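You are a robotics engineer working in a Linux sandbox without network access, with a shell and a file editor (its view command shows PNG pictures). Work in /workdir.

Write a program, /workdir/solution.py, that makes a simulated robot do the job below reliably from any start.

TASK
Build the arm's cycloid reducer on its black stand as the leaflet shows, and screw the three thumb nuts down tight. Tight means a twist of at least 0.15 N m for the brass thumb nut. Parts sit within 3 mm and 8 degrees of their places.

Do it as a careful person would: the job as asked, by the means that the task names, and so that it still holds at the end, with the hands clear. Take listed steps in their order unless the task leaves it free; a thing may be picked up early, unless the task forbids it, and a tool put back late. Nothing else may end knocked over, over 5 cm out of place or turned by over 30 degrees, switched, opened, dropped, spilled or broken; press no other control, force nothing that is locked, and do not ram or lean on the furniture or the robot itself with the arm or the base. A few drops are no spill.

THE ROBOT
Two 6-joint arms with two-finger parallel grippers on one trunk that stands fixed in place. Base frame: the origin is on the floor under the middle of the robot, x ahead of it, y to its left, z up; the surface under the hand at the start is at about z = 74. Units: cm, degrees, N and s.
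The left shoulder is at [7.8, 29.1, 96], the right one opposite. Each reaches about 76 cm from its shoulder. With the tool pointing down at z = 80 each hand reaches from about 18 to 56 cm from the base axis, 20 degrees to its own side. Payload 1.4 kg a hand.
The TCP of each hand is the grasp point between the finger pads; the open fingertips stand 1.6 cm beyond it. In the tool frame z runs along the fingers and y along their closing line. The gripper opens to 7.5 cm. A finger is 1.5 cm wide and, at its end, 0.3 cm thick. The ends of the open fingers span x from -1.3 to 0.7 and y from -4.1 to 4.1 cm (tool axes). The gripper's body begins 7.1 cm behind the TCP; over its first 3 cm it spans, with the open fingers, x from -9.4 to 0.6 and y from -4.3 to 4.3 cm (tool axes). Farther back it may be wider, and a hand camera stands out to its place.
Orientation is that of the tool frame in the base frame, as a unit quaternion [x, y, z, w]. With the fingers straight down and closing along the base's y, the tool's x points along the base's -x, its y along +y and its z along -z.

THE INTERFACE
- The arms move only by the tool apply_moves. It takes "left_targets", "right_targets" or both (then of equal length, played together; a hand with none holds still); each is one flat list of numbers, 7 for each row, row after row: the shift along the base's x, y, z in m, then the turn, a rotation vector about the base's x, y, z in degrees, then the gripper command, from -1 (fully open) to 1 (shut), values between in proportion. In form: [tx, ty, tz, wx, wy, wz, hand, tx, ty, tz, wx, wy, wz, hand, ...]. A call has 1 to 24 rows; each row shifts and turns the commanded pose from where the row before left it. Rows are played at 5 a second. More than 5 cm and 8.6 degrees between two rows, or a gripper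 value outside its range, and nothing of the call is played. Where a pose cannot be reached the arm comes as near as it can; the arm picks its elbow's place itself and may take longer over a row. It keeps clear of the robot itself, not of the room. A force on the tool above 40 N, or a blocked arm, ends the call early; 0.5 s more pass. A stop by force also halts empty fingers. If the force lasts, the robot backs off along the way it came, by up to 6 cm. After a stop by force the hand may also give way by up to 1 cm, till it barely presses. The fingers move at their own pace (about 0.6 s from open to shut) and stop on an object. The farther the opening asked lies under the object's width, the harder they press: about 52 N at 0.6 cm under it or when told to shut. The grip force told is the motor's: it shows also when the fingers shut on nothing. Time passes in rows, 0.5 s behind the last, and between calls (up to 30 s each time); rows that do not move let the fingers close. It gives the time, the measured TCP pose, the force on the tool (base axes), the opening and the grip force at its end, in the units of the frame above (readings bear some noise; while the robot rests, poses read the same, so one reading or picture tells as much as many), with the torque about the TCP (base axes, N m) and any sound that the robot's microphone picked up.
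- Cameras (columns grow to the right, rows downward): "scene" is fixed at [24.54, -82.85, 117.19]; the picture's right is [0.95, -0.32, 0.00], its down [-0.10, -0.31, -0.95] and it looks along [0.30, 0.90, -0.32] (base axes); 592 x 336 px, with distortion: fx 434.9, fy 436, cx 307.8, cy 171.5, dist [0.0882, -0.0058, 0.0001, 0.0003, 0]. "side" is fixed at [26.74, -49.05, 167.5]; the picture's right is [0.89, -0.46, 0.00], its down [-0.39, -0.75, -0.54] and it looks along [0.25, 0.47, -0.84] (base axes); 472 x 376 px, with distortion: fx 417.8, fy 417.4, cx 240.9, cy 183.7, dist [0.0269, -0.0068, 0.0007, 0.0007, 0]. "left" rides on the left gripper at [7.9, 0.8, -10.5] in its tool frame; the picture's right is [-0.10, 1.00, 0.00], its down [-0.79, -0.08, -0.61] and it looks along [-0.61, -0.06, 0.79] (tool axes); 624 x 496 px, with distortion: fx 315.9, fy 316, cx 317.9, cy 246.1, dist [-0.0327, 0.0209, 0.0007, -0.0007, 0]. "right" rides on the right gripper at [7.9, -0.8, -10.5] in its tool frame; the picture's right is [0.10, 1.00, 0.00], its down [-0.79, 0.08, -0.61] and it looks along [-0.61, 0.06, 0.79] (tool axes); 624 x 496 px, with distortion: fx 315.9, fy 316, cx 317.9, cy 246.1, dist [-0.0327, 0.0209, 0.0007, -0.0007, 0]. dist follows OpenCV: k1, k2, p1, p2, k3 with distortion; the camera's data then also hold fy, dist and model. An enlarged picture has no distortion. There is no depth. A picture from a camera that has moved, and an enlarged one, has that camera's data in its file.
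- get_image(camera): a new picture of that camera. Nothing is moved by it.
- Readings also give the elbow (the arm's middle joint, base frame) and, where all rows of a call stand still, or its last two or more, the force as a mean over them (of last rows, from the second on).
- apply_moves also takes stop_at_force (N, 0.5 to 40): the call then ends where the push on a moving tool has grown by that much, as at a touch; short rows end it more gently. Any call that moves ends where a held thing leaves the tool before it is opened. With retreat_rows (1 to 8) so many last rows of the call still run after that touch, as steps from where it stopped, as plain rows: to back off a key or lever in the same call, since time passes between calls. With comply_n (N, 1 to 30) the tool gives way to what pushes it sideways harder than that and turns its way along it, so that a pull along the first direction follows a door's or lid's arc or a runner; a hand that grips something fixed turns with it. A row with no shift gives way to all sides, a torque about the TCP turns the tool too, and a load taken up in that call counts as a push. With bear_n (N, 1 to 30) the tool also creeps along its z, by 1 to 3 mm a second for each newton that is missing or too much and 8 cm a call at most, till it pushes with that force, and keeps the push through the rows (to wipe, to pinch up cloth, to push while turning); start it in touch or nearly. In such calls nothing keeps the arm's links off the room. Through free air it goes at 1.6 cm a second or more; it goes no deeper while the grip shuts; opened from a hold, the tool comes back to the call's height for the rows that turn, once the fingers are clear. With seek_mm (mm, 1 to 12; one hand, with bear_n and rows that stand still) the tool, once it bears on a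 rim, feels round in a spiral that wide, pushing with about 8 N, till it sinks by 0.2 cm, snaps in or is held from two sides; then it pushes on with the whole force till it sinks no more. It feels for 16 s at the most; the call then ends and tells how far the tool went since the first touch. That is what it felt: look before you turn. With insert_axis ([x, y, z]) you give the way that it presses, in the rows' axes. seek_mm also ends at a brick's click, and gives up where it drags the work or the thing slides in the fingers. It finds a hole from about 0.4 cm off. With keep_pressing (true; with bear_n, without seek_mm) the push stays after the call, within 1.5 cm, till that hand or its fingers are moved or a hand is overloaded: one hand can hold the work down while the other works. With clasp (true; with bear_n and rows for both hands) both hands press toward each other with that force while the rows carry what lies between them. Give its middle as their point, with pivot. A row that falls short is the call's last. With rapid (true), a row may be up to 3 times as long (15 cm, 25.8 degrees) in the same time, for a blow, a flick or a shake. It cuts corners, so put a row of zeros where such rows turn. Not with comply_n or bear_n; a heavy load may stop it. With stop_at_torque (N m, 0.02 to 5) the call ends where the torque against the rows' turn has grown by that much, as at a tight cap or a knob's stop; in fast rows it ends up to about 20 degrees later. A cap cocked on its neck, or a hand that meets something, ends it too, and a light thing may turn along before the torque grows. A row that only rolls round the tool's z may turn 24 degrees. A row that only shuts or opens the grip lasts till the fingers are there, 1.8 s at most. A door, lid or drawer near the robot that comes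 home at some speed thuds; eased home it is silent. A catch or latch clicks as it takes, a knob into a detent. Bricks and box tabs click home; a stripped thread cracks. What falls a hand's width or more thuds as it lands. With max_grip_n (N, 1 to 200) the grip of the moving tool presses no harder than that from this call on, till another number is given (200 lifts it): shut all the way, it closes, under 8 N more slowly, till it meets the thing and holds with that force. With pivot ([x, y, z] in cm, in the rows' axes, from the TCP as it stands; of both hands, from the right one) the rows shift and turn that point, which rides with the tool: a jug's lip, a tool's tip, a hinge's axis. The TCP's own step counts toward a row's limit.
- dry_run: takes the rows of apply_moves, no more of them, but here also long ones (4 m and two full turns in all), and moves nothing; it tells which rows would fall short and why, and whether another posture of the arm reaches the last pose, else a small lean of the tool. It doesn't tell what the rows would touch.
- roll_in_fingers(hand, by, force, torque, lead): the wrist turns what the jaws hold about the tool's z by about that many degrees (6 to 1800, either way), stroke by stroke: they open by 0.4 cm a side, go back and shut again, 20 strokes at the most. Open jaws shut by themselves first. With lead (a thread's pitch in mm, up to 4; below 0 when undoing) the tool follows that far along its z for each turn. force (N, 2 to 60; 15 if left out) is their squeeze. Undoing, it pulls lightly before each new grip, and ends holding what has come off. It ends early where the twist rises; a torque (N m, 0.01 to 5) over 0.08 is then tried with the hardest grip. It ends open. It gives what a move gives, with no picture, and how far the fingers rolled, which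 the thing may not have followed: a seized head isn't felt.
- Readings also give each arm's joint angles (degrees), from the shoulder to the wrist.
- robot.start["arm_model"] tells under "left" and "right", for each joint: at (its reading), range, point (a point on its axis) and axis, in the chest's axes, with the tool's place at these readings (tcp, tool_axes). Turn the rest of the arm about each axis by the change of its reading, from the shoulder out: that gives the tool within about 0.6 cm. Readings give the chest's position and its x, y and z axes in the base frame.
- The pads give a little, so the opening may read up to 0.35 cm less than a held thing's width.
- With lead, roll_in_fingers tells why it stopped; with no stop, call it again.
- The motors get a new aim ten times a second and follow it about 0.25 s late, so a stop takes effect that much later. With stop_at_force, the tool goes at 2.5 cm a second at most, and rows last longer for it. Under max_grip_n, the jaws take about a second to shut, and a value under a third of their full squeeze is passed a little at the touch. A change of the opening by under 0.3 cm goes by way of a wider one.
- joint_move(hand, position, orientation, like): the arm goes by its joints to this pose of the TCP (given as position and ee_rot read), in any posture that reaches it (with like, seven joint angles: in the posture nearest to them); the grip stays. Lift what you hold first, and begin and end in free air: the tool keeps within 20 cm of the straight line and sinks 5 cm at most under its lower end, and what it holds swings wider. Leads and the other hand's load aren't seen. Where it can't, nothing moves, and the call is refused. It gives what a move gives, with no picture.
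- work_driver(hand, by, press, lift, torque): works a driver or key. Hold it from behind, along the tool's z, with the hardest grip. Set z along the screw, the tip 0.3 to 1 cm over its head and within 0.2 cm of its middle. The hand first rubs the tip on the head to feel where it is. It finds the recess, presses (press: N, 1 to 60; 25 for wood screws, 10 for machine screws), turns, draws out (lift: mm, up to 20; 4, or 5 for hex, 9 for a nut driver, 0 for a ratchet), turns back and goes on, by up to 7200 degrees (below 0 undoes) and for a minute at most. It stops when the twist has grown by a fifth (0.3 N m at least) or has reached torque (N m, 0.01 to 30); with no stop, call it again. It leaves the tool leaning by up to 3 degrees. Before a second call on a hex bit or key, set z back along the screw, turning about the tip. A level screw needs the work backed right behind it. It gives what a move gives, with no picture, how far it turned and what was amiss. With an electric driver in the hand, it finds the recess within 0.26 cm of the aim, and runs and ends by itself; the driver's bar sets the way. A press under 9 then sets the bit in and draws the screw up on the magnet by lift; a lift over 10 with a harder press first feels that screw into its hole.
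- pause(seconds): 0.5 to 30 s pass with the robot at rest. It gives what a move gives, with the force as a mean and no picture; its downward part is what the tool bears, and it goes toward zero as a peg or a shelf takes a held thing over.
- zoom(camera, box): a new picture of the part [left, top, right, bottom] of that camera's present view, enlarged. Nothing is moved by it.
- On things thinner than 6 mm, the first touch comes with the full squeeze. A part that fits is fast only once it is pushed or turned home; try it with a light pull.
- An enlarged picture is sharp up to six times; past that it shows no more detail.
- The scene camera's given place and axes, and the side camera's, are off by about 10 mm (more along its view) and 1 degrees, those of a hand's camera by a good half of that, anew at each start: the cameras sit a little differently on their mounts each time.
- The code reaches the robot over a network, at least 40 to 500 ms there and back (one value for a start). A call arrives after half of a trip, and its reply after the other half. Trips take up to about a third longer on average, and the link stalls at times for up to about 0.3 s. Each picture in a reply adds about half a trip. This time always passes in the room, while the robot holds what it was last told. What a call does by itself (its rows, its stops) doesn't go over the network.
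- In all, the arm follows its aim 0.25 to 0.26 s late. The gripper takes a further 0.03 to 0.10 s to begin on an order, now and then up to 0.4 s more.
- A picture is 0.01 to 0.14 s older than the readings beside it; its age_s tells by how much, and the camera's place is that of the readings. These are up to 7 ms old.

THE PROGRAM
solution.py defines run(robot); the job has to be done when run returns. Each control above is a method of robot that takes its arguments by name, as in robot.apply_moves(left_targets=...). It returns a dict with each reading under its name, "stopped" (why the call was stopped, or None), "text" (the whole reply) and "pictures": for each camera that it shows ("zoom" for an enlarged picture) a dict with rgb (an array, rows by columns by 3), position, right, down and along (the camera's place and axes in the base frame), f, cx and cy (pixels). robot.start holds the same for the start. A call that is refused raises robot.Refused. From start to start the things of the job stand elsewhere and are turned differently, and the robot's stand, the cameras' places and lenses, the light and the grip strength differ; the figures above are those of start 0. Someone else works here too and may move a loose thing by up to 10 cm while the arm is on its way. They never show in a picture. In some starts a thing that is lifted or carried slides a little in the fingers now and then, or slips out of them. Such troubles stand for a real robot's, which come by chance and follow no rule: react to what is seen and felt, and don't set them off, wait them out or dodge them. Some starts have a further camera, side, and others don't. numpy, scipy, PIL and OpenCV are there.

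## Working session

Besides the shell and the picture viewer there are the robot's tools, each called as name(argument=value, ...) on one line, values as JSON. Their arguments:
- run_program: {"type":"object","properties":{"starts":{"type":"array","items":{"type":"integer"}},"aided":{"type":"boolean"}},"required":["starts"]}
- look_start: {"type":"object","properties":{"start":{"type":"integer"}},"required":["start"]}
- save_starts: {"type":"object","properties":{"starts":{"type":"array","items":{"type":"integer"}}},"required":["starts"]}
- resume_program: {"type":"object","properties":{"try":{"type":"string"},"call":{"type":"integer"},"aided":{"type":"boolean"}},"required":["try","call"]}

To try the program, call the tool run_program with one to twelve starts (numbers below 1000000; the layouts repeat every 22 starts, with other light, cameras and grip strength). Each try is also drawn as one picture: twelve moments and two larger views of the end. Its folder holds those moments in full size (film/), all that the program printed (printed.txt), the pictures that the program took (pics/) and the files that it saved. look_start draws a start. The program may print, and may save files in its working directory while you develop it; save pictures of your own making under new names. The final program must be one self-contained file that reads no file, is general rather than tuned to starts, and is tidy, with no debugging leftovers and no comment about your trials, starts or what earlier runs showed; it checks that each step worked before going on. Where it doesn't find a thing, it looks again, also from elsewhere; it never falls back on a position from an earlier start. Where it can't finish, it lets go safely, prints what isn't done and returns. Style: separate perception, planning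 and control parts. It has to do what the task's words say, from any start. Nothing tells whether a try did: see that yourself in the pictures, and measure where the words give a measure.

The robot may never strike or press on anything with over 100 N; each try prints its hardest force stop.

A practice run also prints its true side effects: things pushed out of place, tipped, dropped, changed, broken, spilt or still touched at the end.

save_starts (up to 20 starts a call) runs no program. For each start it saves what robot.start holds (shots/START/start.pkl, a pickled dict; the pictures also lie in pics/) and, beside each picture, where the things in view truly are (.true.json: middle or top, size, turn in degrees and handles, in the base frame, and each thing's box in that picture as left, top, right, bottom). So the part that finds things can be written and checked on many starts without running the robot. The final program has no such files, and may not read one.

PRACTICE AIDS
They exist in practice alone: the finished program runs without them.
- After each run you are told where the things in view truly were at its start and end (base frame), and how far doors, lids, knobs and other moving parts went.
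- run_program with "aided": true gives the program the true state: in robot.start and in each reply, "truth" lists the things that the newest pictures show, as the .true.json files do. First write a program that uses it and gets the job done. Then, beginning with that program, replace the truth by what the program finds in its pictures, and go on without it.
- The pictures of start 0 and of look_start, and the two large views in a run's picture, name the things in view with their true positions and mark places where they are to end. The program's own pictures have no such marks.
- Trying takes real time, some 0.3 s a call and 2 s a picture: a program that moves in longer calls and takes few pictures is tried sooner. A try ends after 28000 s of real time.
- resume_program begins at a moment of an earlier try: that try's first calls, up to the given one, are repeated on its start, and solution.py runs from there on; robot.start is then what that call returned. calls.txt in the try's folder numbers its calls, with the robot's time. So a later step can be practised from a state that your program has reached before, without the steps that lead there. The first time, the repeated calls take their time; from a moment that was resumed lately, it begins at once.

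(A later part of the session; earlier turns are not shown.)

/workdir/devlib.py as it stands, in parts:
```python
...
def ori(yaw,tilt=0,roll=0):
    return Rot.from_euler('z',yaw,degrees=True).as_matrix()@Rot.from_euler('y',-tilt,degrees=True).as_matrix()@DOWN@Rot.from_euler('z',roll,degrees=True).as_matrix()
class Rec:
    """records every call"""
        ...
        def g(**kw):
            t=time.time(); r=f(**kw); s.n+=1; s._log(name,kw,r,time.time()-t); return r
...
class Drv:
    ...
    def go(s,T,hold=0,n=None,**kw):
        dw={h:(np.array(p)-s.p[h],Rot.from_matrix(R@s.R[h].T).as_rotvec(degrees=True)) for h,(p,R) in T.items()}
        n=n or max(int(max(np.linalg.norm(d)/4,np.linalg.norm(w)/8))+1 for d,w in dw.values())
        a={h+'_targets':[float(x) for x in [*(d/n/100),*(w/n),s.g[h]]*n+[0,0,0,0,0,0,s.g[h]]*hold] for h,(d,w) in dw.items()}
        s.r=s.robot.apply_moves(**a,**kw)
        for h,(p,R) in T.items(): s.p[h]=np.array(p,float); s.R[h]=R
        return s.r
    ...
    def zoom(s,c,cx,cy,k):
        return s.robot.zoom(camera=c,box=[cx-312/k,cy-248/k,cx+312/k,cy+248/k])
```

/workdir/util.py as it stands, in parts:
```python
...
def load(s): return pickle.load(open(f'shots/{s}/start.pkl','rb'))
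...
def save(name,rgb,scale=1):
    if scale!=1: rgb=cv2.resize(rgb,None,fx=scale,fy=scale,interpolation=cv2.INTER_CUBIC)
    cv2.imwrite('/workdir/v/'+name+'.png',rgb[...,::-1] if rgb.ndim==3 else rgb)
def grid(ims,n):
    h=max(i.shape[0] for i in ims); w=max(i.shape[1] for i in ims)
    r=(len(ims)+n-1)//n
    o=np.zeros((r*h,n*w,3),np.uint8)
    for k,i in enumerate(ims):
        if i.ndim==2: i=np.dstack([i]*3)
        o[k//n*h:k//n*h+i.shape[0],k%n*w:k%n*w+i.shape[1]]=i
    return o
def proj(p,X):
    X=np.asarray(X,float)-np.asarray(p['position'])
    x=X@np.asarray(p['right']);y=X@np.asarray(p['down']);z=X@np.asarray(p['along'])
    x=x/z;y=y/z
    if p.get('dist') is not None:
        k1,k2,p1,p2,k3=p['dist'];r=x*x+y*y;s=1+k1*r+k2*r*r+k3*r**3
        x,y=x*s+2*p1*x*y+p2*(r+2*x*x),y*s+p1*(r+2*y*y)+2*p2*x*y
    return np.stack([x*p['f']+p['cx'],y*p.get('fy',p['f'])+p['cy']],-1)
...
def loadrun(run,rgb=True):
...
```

```bash
cd /workdir; python -c "
from util import *
L=loadrun('006_start0')
P=[r['pictures']['zoom'] for n,k,r,dt in L if n=='zoom']
print(len(P))
save('z0',grid([P[i]['rgb'] for i in (0,2,3,4,5,6,13,14,15)],3))
ims=[]
for s in (22,44,66,88,110):
    L=loadrun('006_start%d'%s)
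    P=[r['pictures']['zoom'] for n,k,r,dt in L if n=='zoom']
    ims+=[cv2.resize(P[i]['rgb'],None,fx=.6,fy=.6,interpolation=cv2.INTER_AREA) for i in (2,5,13,22,25)]
save('z1',grid(ims,5))
"
```

```text
40
```

View /workdir/v/z0.png

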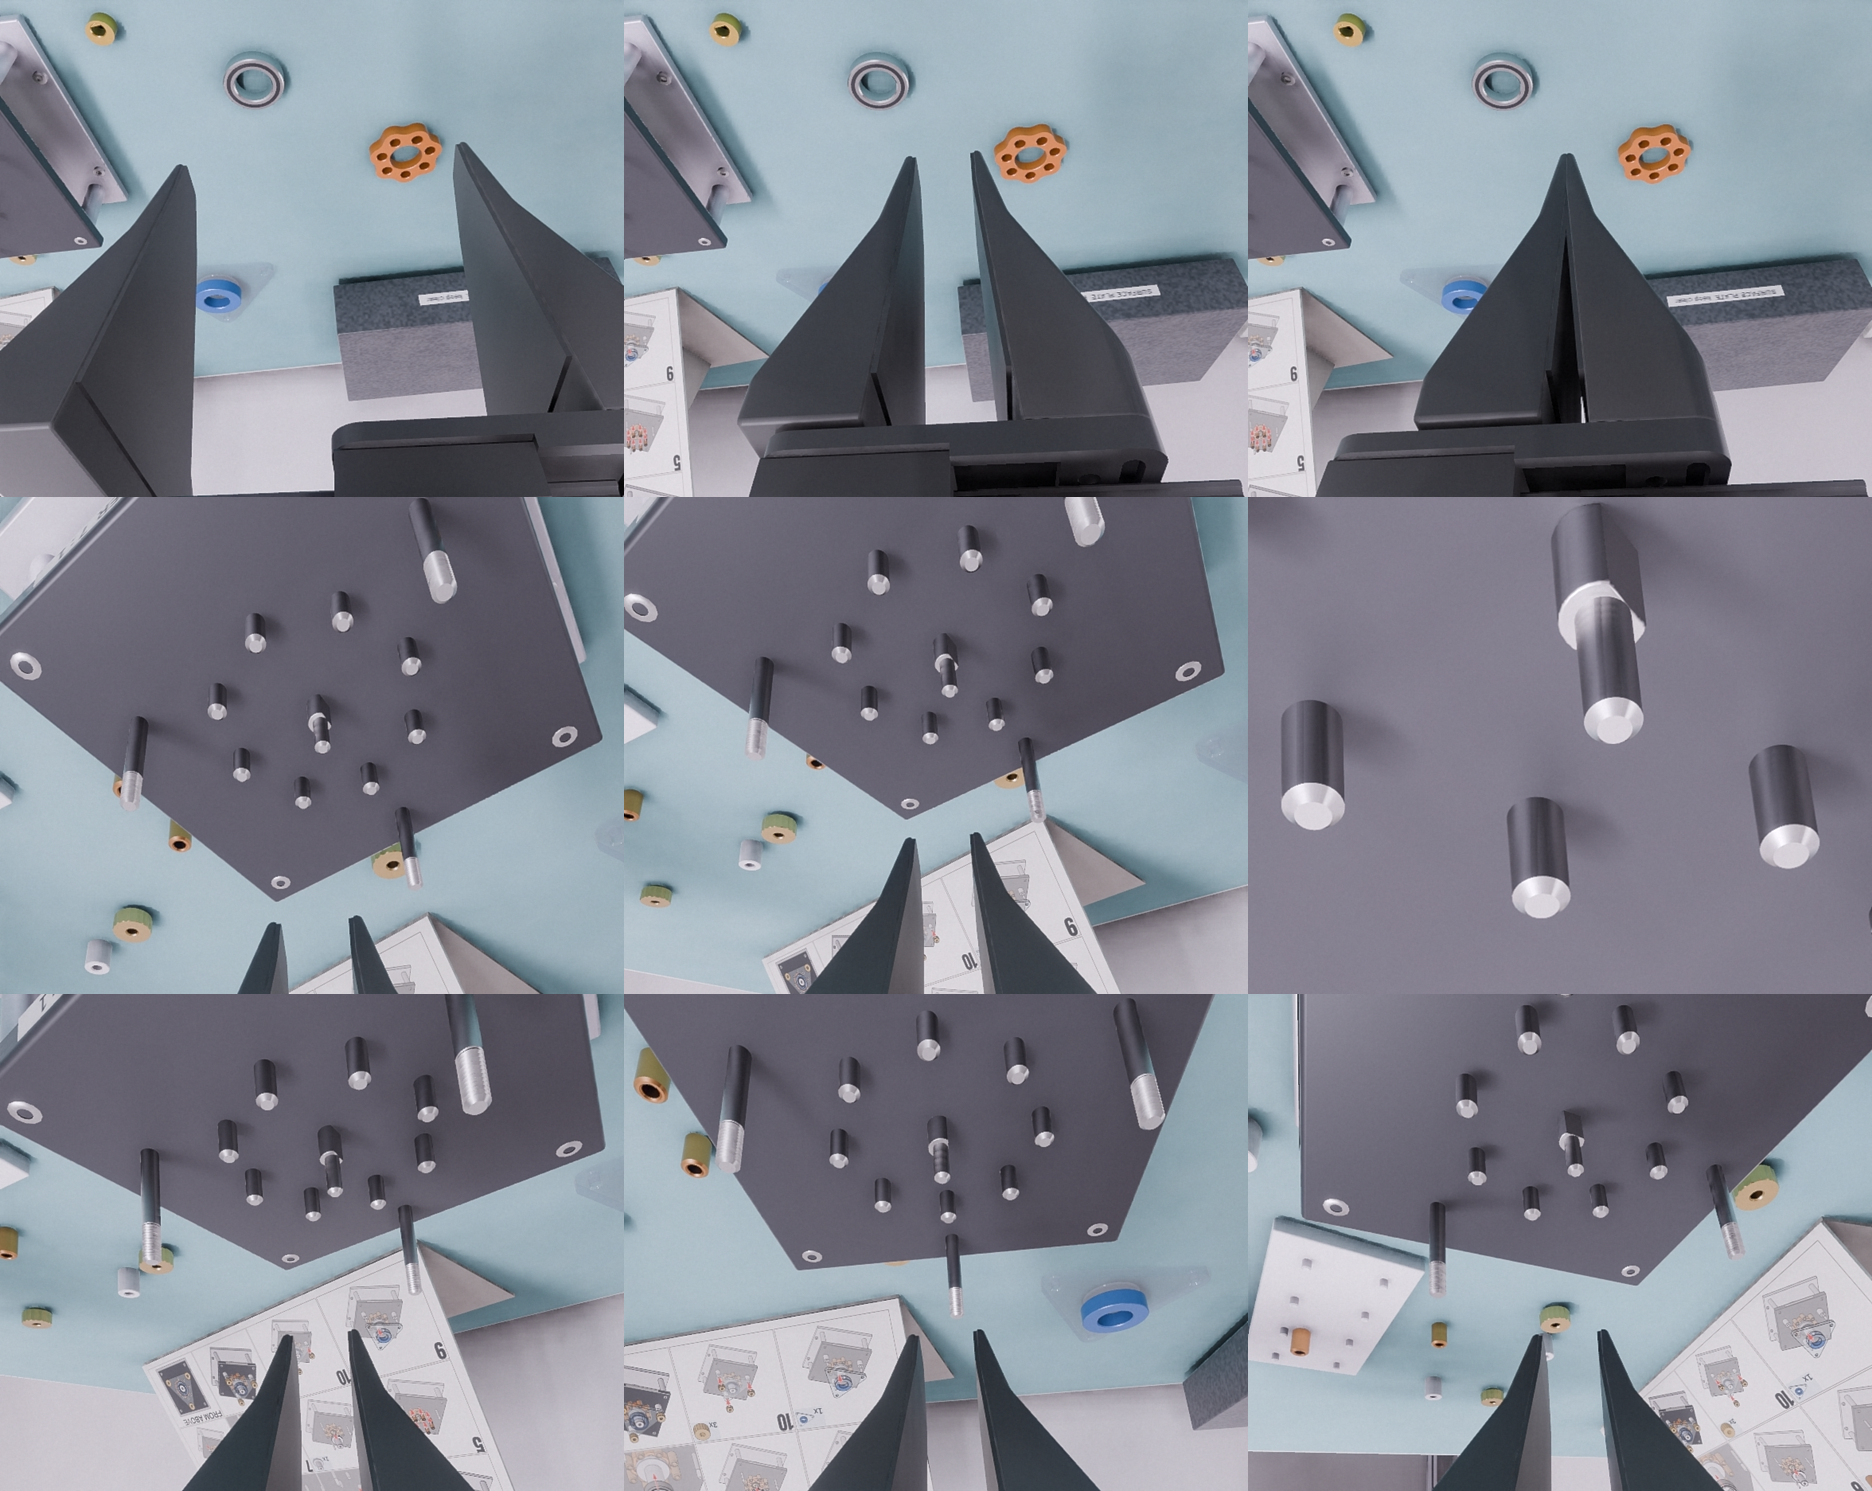

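View /workdir/v/z1.png

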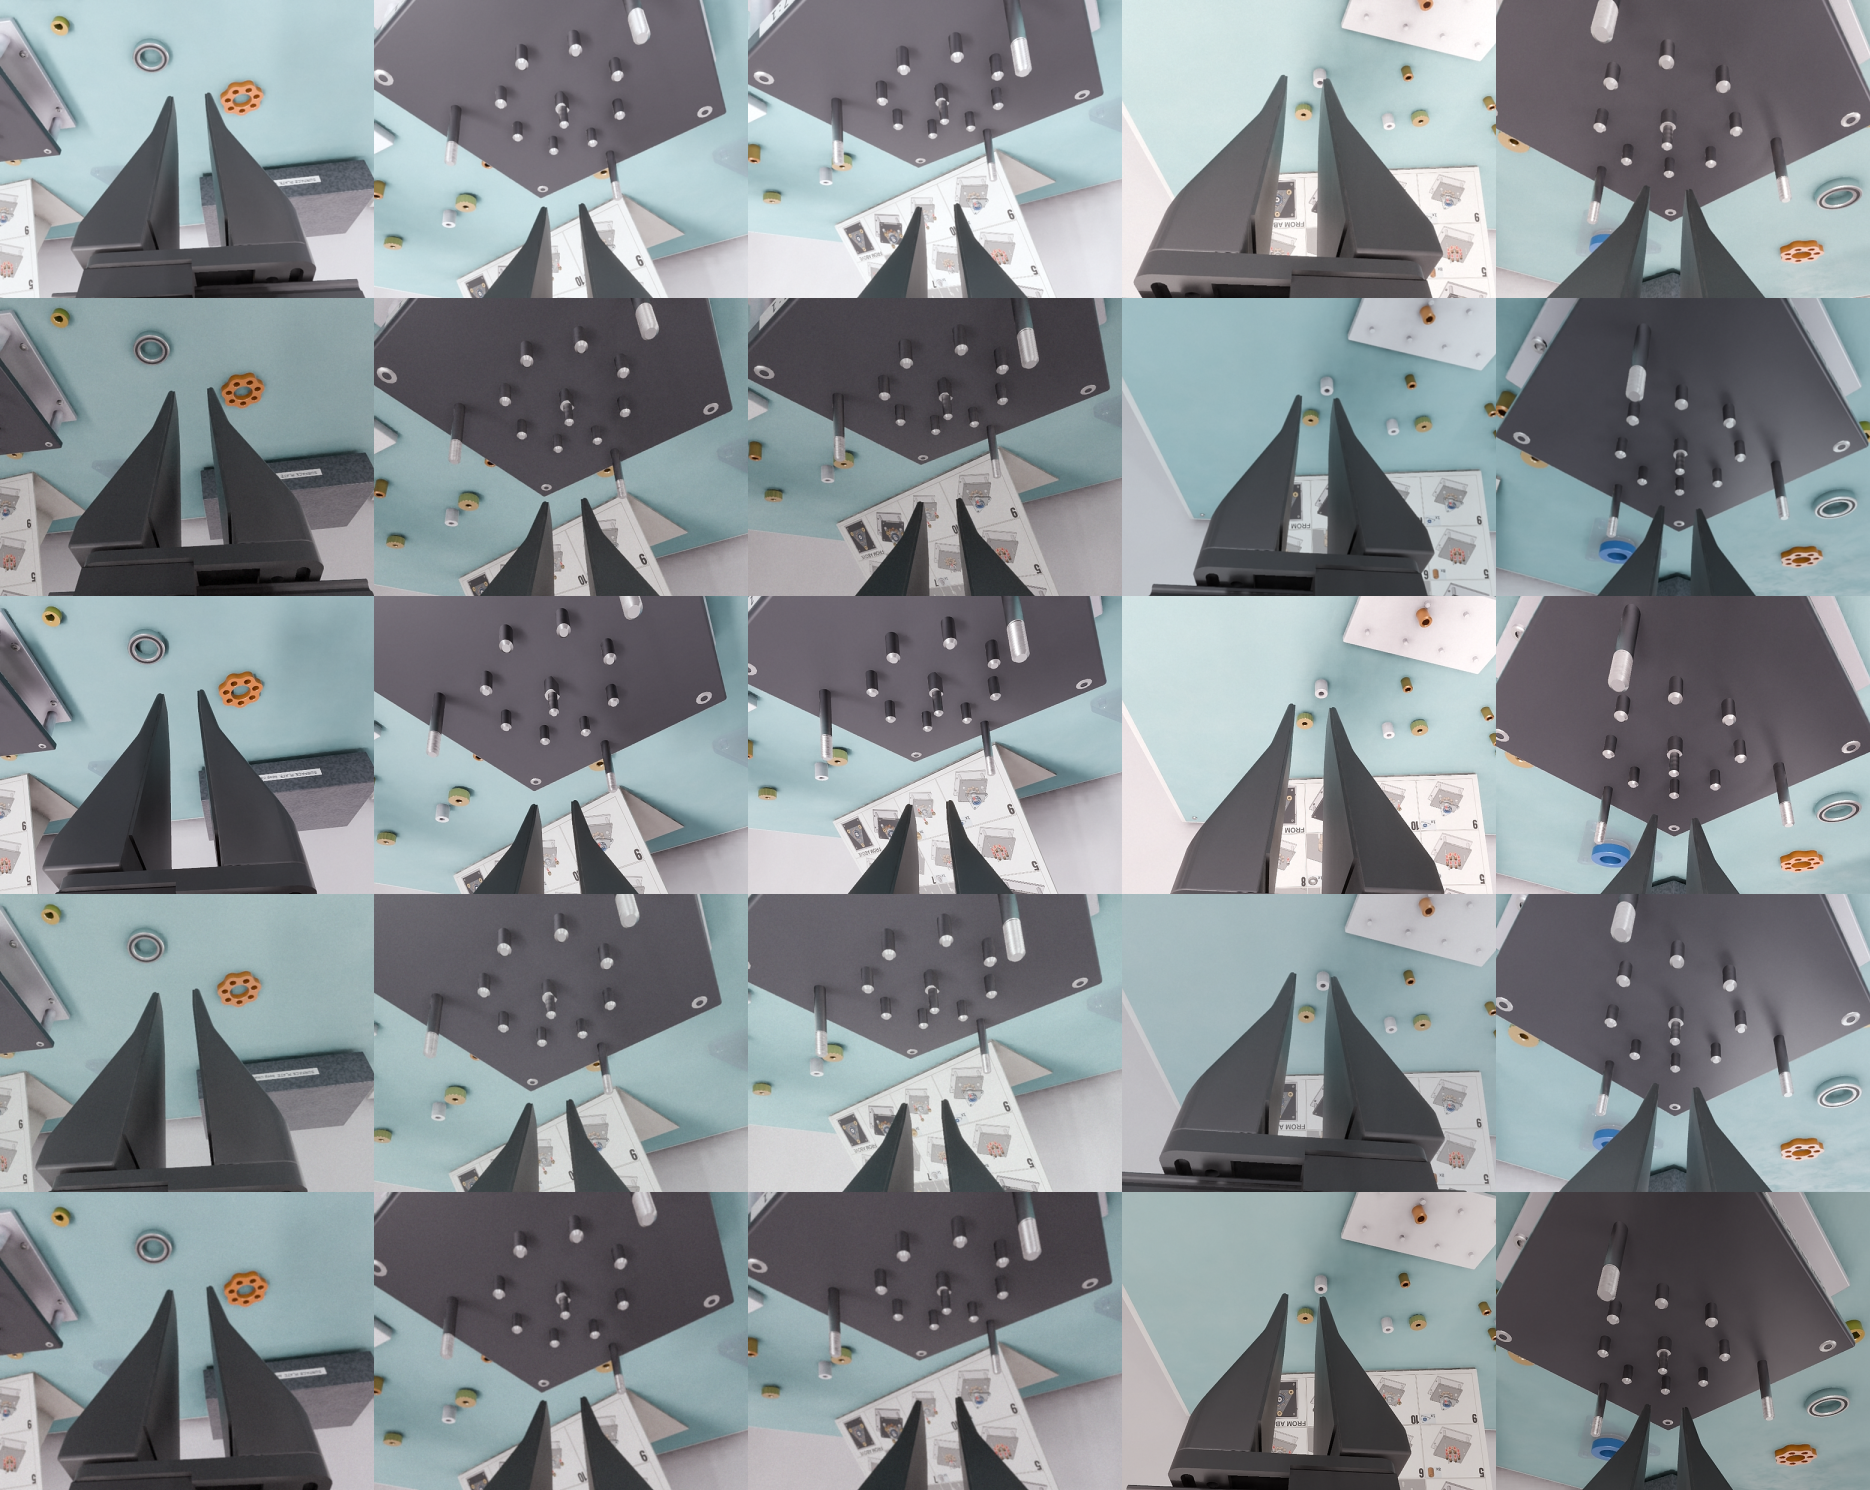

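```bash
cd /workdir; cat > t1.py <<'E'
from util import *
from scipy.optimize import least_squares
from scipy.spatial.transform import Rotation as Rot
np.set_printoptions(precision=3,suppress=True,linewidth=160)
L=loadrun('006_start0')
P=[r['pictures']['zoom'] for n,k,r,dt in L if n=='zoom']
obs={4:((0,497),[(256,647), (343,625), (411,668), (417,737), (371,789), (303,802), (242,775), (218,713),(323,746),(26,665), (281,882), (565,736),(443,592), (415,883), (130,803)]),
13:((0,994),[(267,1104), (360,1084), (428,1117), (425,1168), (377,1206), (313,1217), (254,1200), (229,1157),(335,1192),(24,1112), (291,1258), (569,1149),(478,1110), (414,1292), (152,1263)]),
14:((624,994),[(849,1095), (929,1055), (1018,1078), (1044,1141), (1010,1196), (948,1219), (883,1210), (839,1164),(942,1180),(np.nan,np.nan),(812,1256), (1098,1230),(1153,1124), (957,1314), (728,1168)])}
def model(m):
    a=np.radians([225,180,135,90,45,0,315,270]); b=np.radians([120,0,240])
    return np.vstack([np.c_[m[0]*np.cos(a),m[0]*np.sin(a),m[1]+0*a],[0,0,m[2]],[-m[3],-m[3],0],[m[3],-m[3],0],[m[3],m[3],0],np.c_[m[4]*np.cos(b),m[4]*np.sin(b),m[5]+0*b]])
def res(x):
    X=Rot.from_euler('z',x[9]).apply(model(x[:6]))+x[6:9]; out=[]
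    for k,(i,(o,uv)) in enumerate(obs.items()):
        p=dict(P[i]); d=x[10+6*k:16+6*k]; R=Rot.from_rotvec(d[3:]); p['position']=p['position']+d[:3]
        for a in ('right','down','along'): p[a]=R.apply(p[a])
        out+=[np.nan_to_num(proj(p,X)-(np.array(uv)-o)).ravel(),d[:3]/0.5,d[3:]/0.05]
    return np.concatenate(out)
r=least_squares(res,np.r_[3.4,1.2,2.5,6.5,6.5,4,48,6,80,0,np.zeros(18)])
print(r.x[:10],r.x[10:].reshape(3,6),np.std(r.fun))
E
python t1.py
```

```text
[ 3.095  0.6    1.735  6.766  6.19   3.295 49.867  5.972 80.795 -0.148] [[-0.38  -0.51   0.698  0.021 -0.078  0.013]
 [-0.791 -0.97   0.155  0.01  -0.092  0.055]
 [ 1.172  1.48  -0.853  0.005 -0.087 -0.141]] 23.25488543663156
```

```bash
cd /workdir; sed -i 's/^def model(m):/for i in (4,13): u=obs[i][1]; u[:8]=[u[7]]+u[:7]\ndef model(m):/' t1.py; python t1.py
cat > t2.py <<'E'
from util import *
from scipy.spatial.transform import Rotation as Rot
np.set_printoptions(precision=3,suppress=True,linewidth=160)
# zero-pose model from arm_model, over starts
for h in ('left','right'):
  A=[]
  for s in range(22):
    m=load(s)['arm_model'][h]
    q=np.array([0,0,0,90,0,90,0.])
    R=np.eye(3);t=np.zeros(3);row=[]
    for j in range(7):
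        a=np.array(m['axis'][j]);p=np.array(m['point'][j])
        if j==2: continue
        row.append(np.r_[R@p+t,R@a])
        Rj=Rot.from_rotvec(a*np.radians(q[j]-m['at'][j])).as_matrix()
        t=t+R@(p-Rj@p);R=R@Rj
    row.append(np.r_[R@m['tcp']+t,(R@np.array(m['tool_axes']).T)[:,2]]); row.append(np.r_[(R@np.array(m['tool_axes']).T)[:,0],(R@np.array(m['tool_axes']).T)[:,1]])
    A.append(row)
  print(np.mean(A,0));print(np.std(A,0).max(1))
E
python t2.py
```

```text
[ 3.403  1.15   2.223  6.65   6.216  3.963 48.945  6.302 80.2   -0.008] [[ 0.03   0.044  0.085  0.011 -0.048 -0.005]
 [-0.068 -0.083  0.101  0.005 -0.049  0.003]
 [ 0.038  0.039 -0.186  0.011 -0.054 -0.002]] 0.6403936286567234
[[ 6.    30.    -4.09   0.     0.    -1.   ]
 [ 8.    29.998 -0.    -0.     1.     0.   ]
 [ 7.999 29.998 26.4   -0.     1.     0.   ]
 [32.501 29.998 32.4   -0.     1.     0.   ]
 [39.899 30.    36.35  -0.    -0.     1.   ]
 [43.431 30.    32.399 -1.    -0.    -0.   ]
 [56.53  30.    28.001  1.     0.     0.   ]
 [ 0.     0.    -1.    -0.     1.     0.   ]]
[0.    0.003 0.003 0.004 0.005 0.005 0.006 0.   ]
[[  6.    -30.     -4.09    0.      0.      1.   ]
 [  8.    -29.998  -0.     -0.      1.      0.   ]
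 [  8.    -29.997  26.4    -0.      1.     -0.   ]
 [ 32.5   -29.998  32.401  -0.      1.     -0.   ]
 [ 39.9   -30.     36.351   0.      0.     -1.   ]
 [ 43.429 -29.999  32.401   1.      0.      0.   ]
 [ 56.53  -29.998  28.001   1.      0.      0.   ]
 [  0.      0.     -1.     -0.      1.      0.   ]]
[0.    0.003 0.004 0.003 0.005 0.003 0.006 0.   ]
```

```bash
cd /workdir; python -c "
from util import *
p=load(0)['pictures']['side']
for u,v in [(272,173),(287,229),(197,229),(268,189),(300,243)]:
    d=p['along']+p['right']*(u-p['cx'])/p['f']+p['down']*(v-p['cy'])/p['f']; print(p['position']+d*(75-p['position'][2])/d[2])
"
cat > solution.py <<'E'
import sys; sys.path.insert(0,'/workdir')
from devlib import *
def run(robot):
    robot=Rec(robot); D=Drv(robot)
    D.go({'left':([36,32,95],ori(0,10)),'right':([36,-32,95],ori(0,10))})
    for h in D.p:
        D.zoom(h,232,235,6); D.zoom(h,405,225,6)
    # the left fingers, seen from the side by the right camera
    D.g['left']=0.6
    D.go({'left':([38,0,92],ori(0,0)),'right':([38,-12,97],ori(90,45))},hold=1)
    D.zoom('right',312,248,1); D.zoom('right',318,170,2); D.zoom('right',318,140,4)
    robot.zoom(camera='scene',box=[130,30,330,200])
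    D.go({'right':([38,-17,97],ori(90,45))},hold=1); D.zoom('right',312,248,1)
    D.go({'left':([36,25,95],ori(0,10)),'right':([36,-32,95],ori(0,10))})
    D.g['left']=-1
    T={'left':[([41.4,19,74.5],4,0),([46.6,27.7,74.5],3,0),([55.3,38.6,74.5],2.5,10),([35.5,20.1,76.5],2.2,-10),([26.5,-.8,74.5],4,-50)],
       'right':[([32,-17.4,74.9],4,20),([51.5,-29.3,74.9],4,0),([59,-13.8,74.6],3.5,10)]}
    for i in range(5):
        for t in (10,40):
            M={h:(np.array(T[h][i][0])+[0,0,4.5]+ori(T[h][i][2],0)[:,0]*(-1 if t>20 else (0 if T[h][i][0][0]<55 else 3)),ori(T[h][i][2],t if T[h][i][0][0]<55 or t>20 else 16)) for h in T if i<len(T[h])}
            if t==10: D.go({h:(p+[0,0,7],ori(T[h][i][2],20)) for h,(p,R) in M.items()})
            D.go(M,hold=1)
            for h in M:
                r=D.zoom(h,318,165,2)['pictures']['zoom']; im=r['rgb'].astype(float)
                m=(im[...,0]>im[...,1]*1.0)&(im.mean(2)>110); yy,xx=np.nonzero(m); c=np.array([312,248.])
                for s in (90,70,60,50,50):
                    w=np.exp(-((xx-c[0])**2+(yy-c[1])**2)/2/s**2); c=np.array([xx@w,yy@w])/w.sum()
                D.zoom(h,(c[0]-r['cx'])/r['f']*316+318,(c[1]-r['cy'])/r['f']*316+246-5,T[h][i][1]*1.4)
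        D.go({h:(p+[0,0,9 if i==3 else 6],ori(T[h][i][2],20)) for h,(p,R) in M.items()})
E
```

```text
[62.81678706  1.97730556 75.        ]
[ 57.82722966 -14.05857278  75.        ]
[38.27675588 -3.81879421 75.        ]
[59.39733351 -1.88051286 75.        ]
[ 58.67149929 -18.70923258  75.        ]
```

run_program(starts=[0])

```text
start 0: the program ran to its end; ended at 55 s after 65 calls; force stops 0; side effects: none; picture: runs/007_start0/film.png
truly, at the start (base frame, cm): eccentric cam middle [41.4, 19.0, 74.5], turned 7.0 degrees; small red bearing middle [26.5, -0.8, 74.5], turned 127.0 degrees; lobed disc middle [55.3, 38.6, 74.5], turned -25.0 degrees; bronze roller middle [33.9, 9.0, 74.9], turned 54.0 degrees; bronze roller middle [49.7, -18.8, 74.9], turned -14.0 degrees; bronze roller middle [49.5, -5.4, 74.9], turned -179.0 degrees; bronze roller middle [32.0, -17.4, 74.9], turned -54.0 degrees; bronze roller middle [53.7, -6.0, 74.9], turned -45.0 degrees; bronze roller middle [40.2, -20.6, 75.9], turned -166.0 degrees; bronze roller middle [36.8, 3.1, 74.9], turned 52.0 degrees; bronze roller middle [59.0, -1.7, 74.9], turned -89.0 degrees; output flange middle [35.5, 20.1, 76.1], turned 113.0 degrees; large black bearing middle [46.6, 27.7, 74.5], turned -23.0 degrees; reducer cover middle [72.4, 19.7, 75.0], turned 25.0 degrees; white spacer middle [51.5, -29.3, 74.9], turned -133.0 degrees; white spacer middle [58.6, -18.6, 74.9], turned 95.0 degrees
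truly, at the end (base frame, cm): eccentric cam middle [41.4, 19.0, 74.5], turned 7.0 degrees; small red bearing middle [26.5, -0.8, 74.5], turned 127.0 degrees; lobed disc middle [55.3, 38.6, 74.5], turned -25.0 degrees; bronze roller middle [33.9, 9.0, 74.9], turned 54.0 degrees; bronze roller middle [49.7, -18.8, 74.9], turned -14.0 degrees; bronze roller middle [49.5, -5.4, 74.9], turned -179.0 degrees; bronze roller middle [32.0, -17.4, 74.9], turned -54.0 degrees; bronze roller middle [53.7, -6.0, 74.9], turned -45.0 degrees; bronze roller middle [40.2, -20.6, 75.9], turned -166.0 degrees; bronze roller middle [36.8, 3.1, 74.9], turned 52.0 degrees; bronze roller middle [59.0, -1.7, 74.9], turned -89.0 degrees; output flange middle [35.5, 20.1, 76.1], turned 113.0 degrees; large black bearing middle [46.6, 27.7, 74.5], turned -23.0 degrees; reducer cover middle [72.4, 19.7, 75.0], turned 25.0 degrees; white spacer middle [51.5, -29.3, 74.9], turned -133.0 degrees; white spacer middle [58.6, -18.6, 74.9], turned 95.0 degrees
```

```bash
cd /workdir; python -c "
from util import *
L=loadrun('007_start0')
P=[r['pictures']['zoom'] for n,k,r,dt in L if n=='zoom']
print(len(P))
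save('z0',grid([P[i]['rgb'] for i in (0,1,4,5,6,7)],3))
ii=list(range(10,len(P),2))
save('z1',grid([P[i]['rgb'][::-1,::-1][20:-20,70:-70] for i in ii],4))
"
```

```text
41
```

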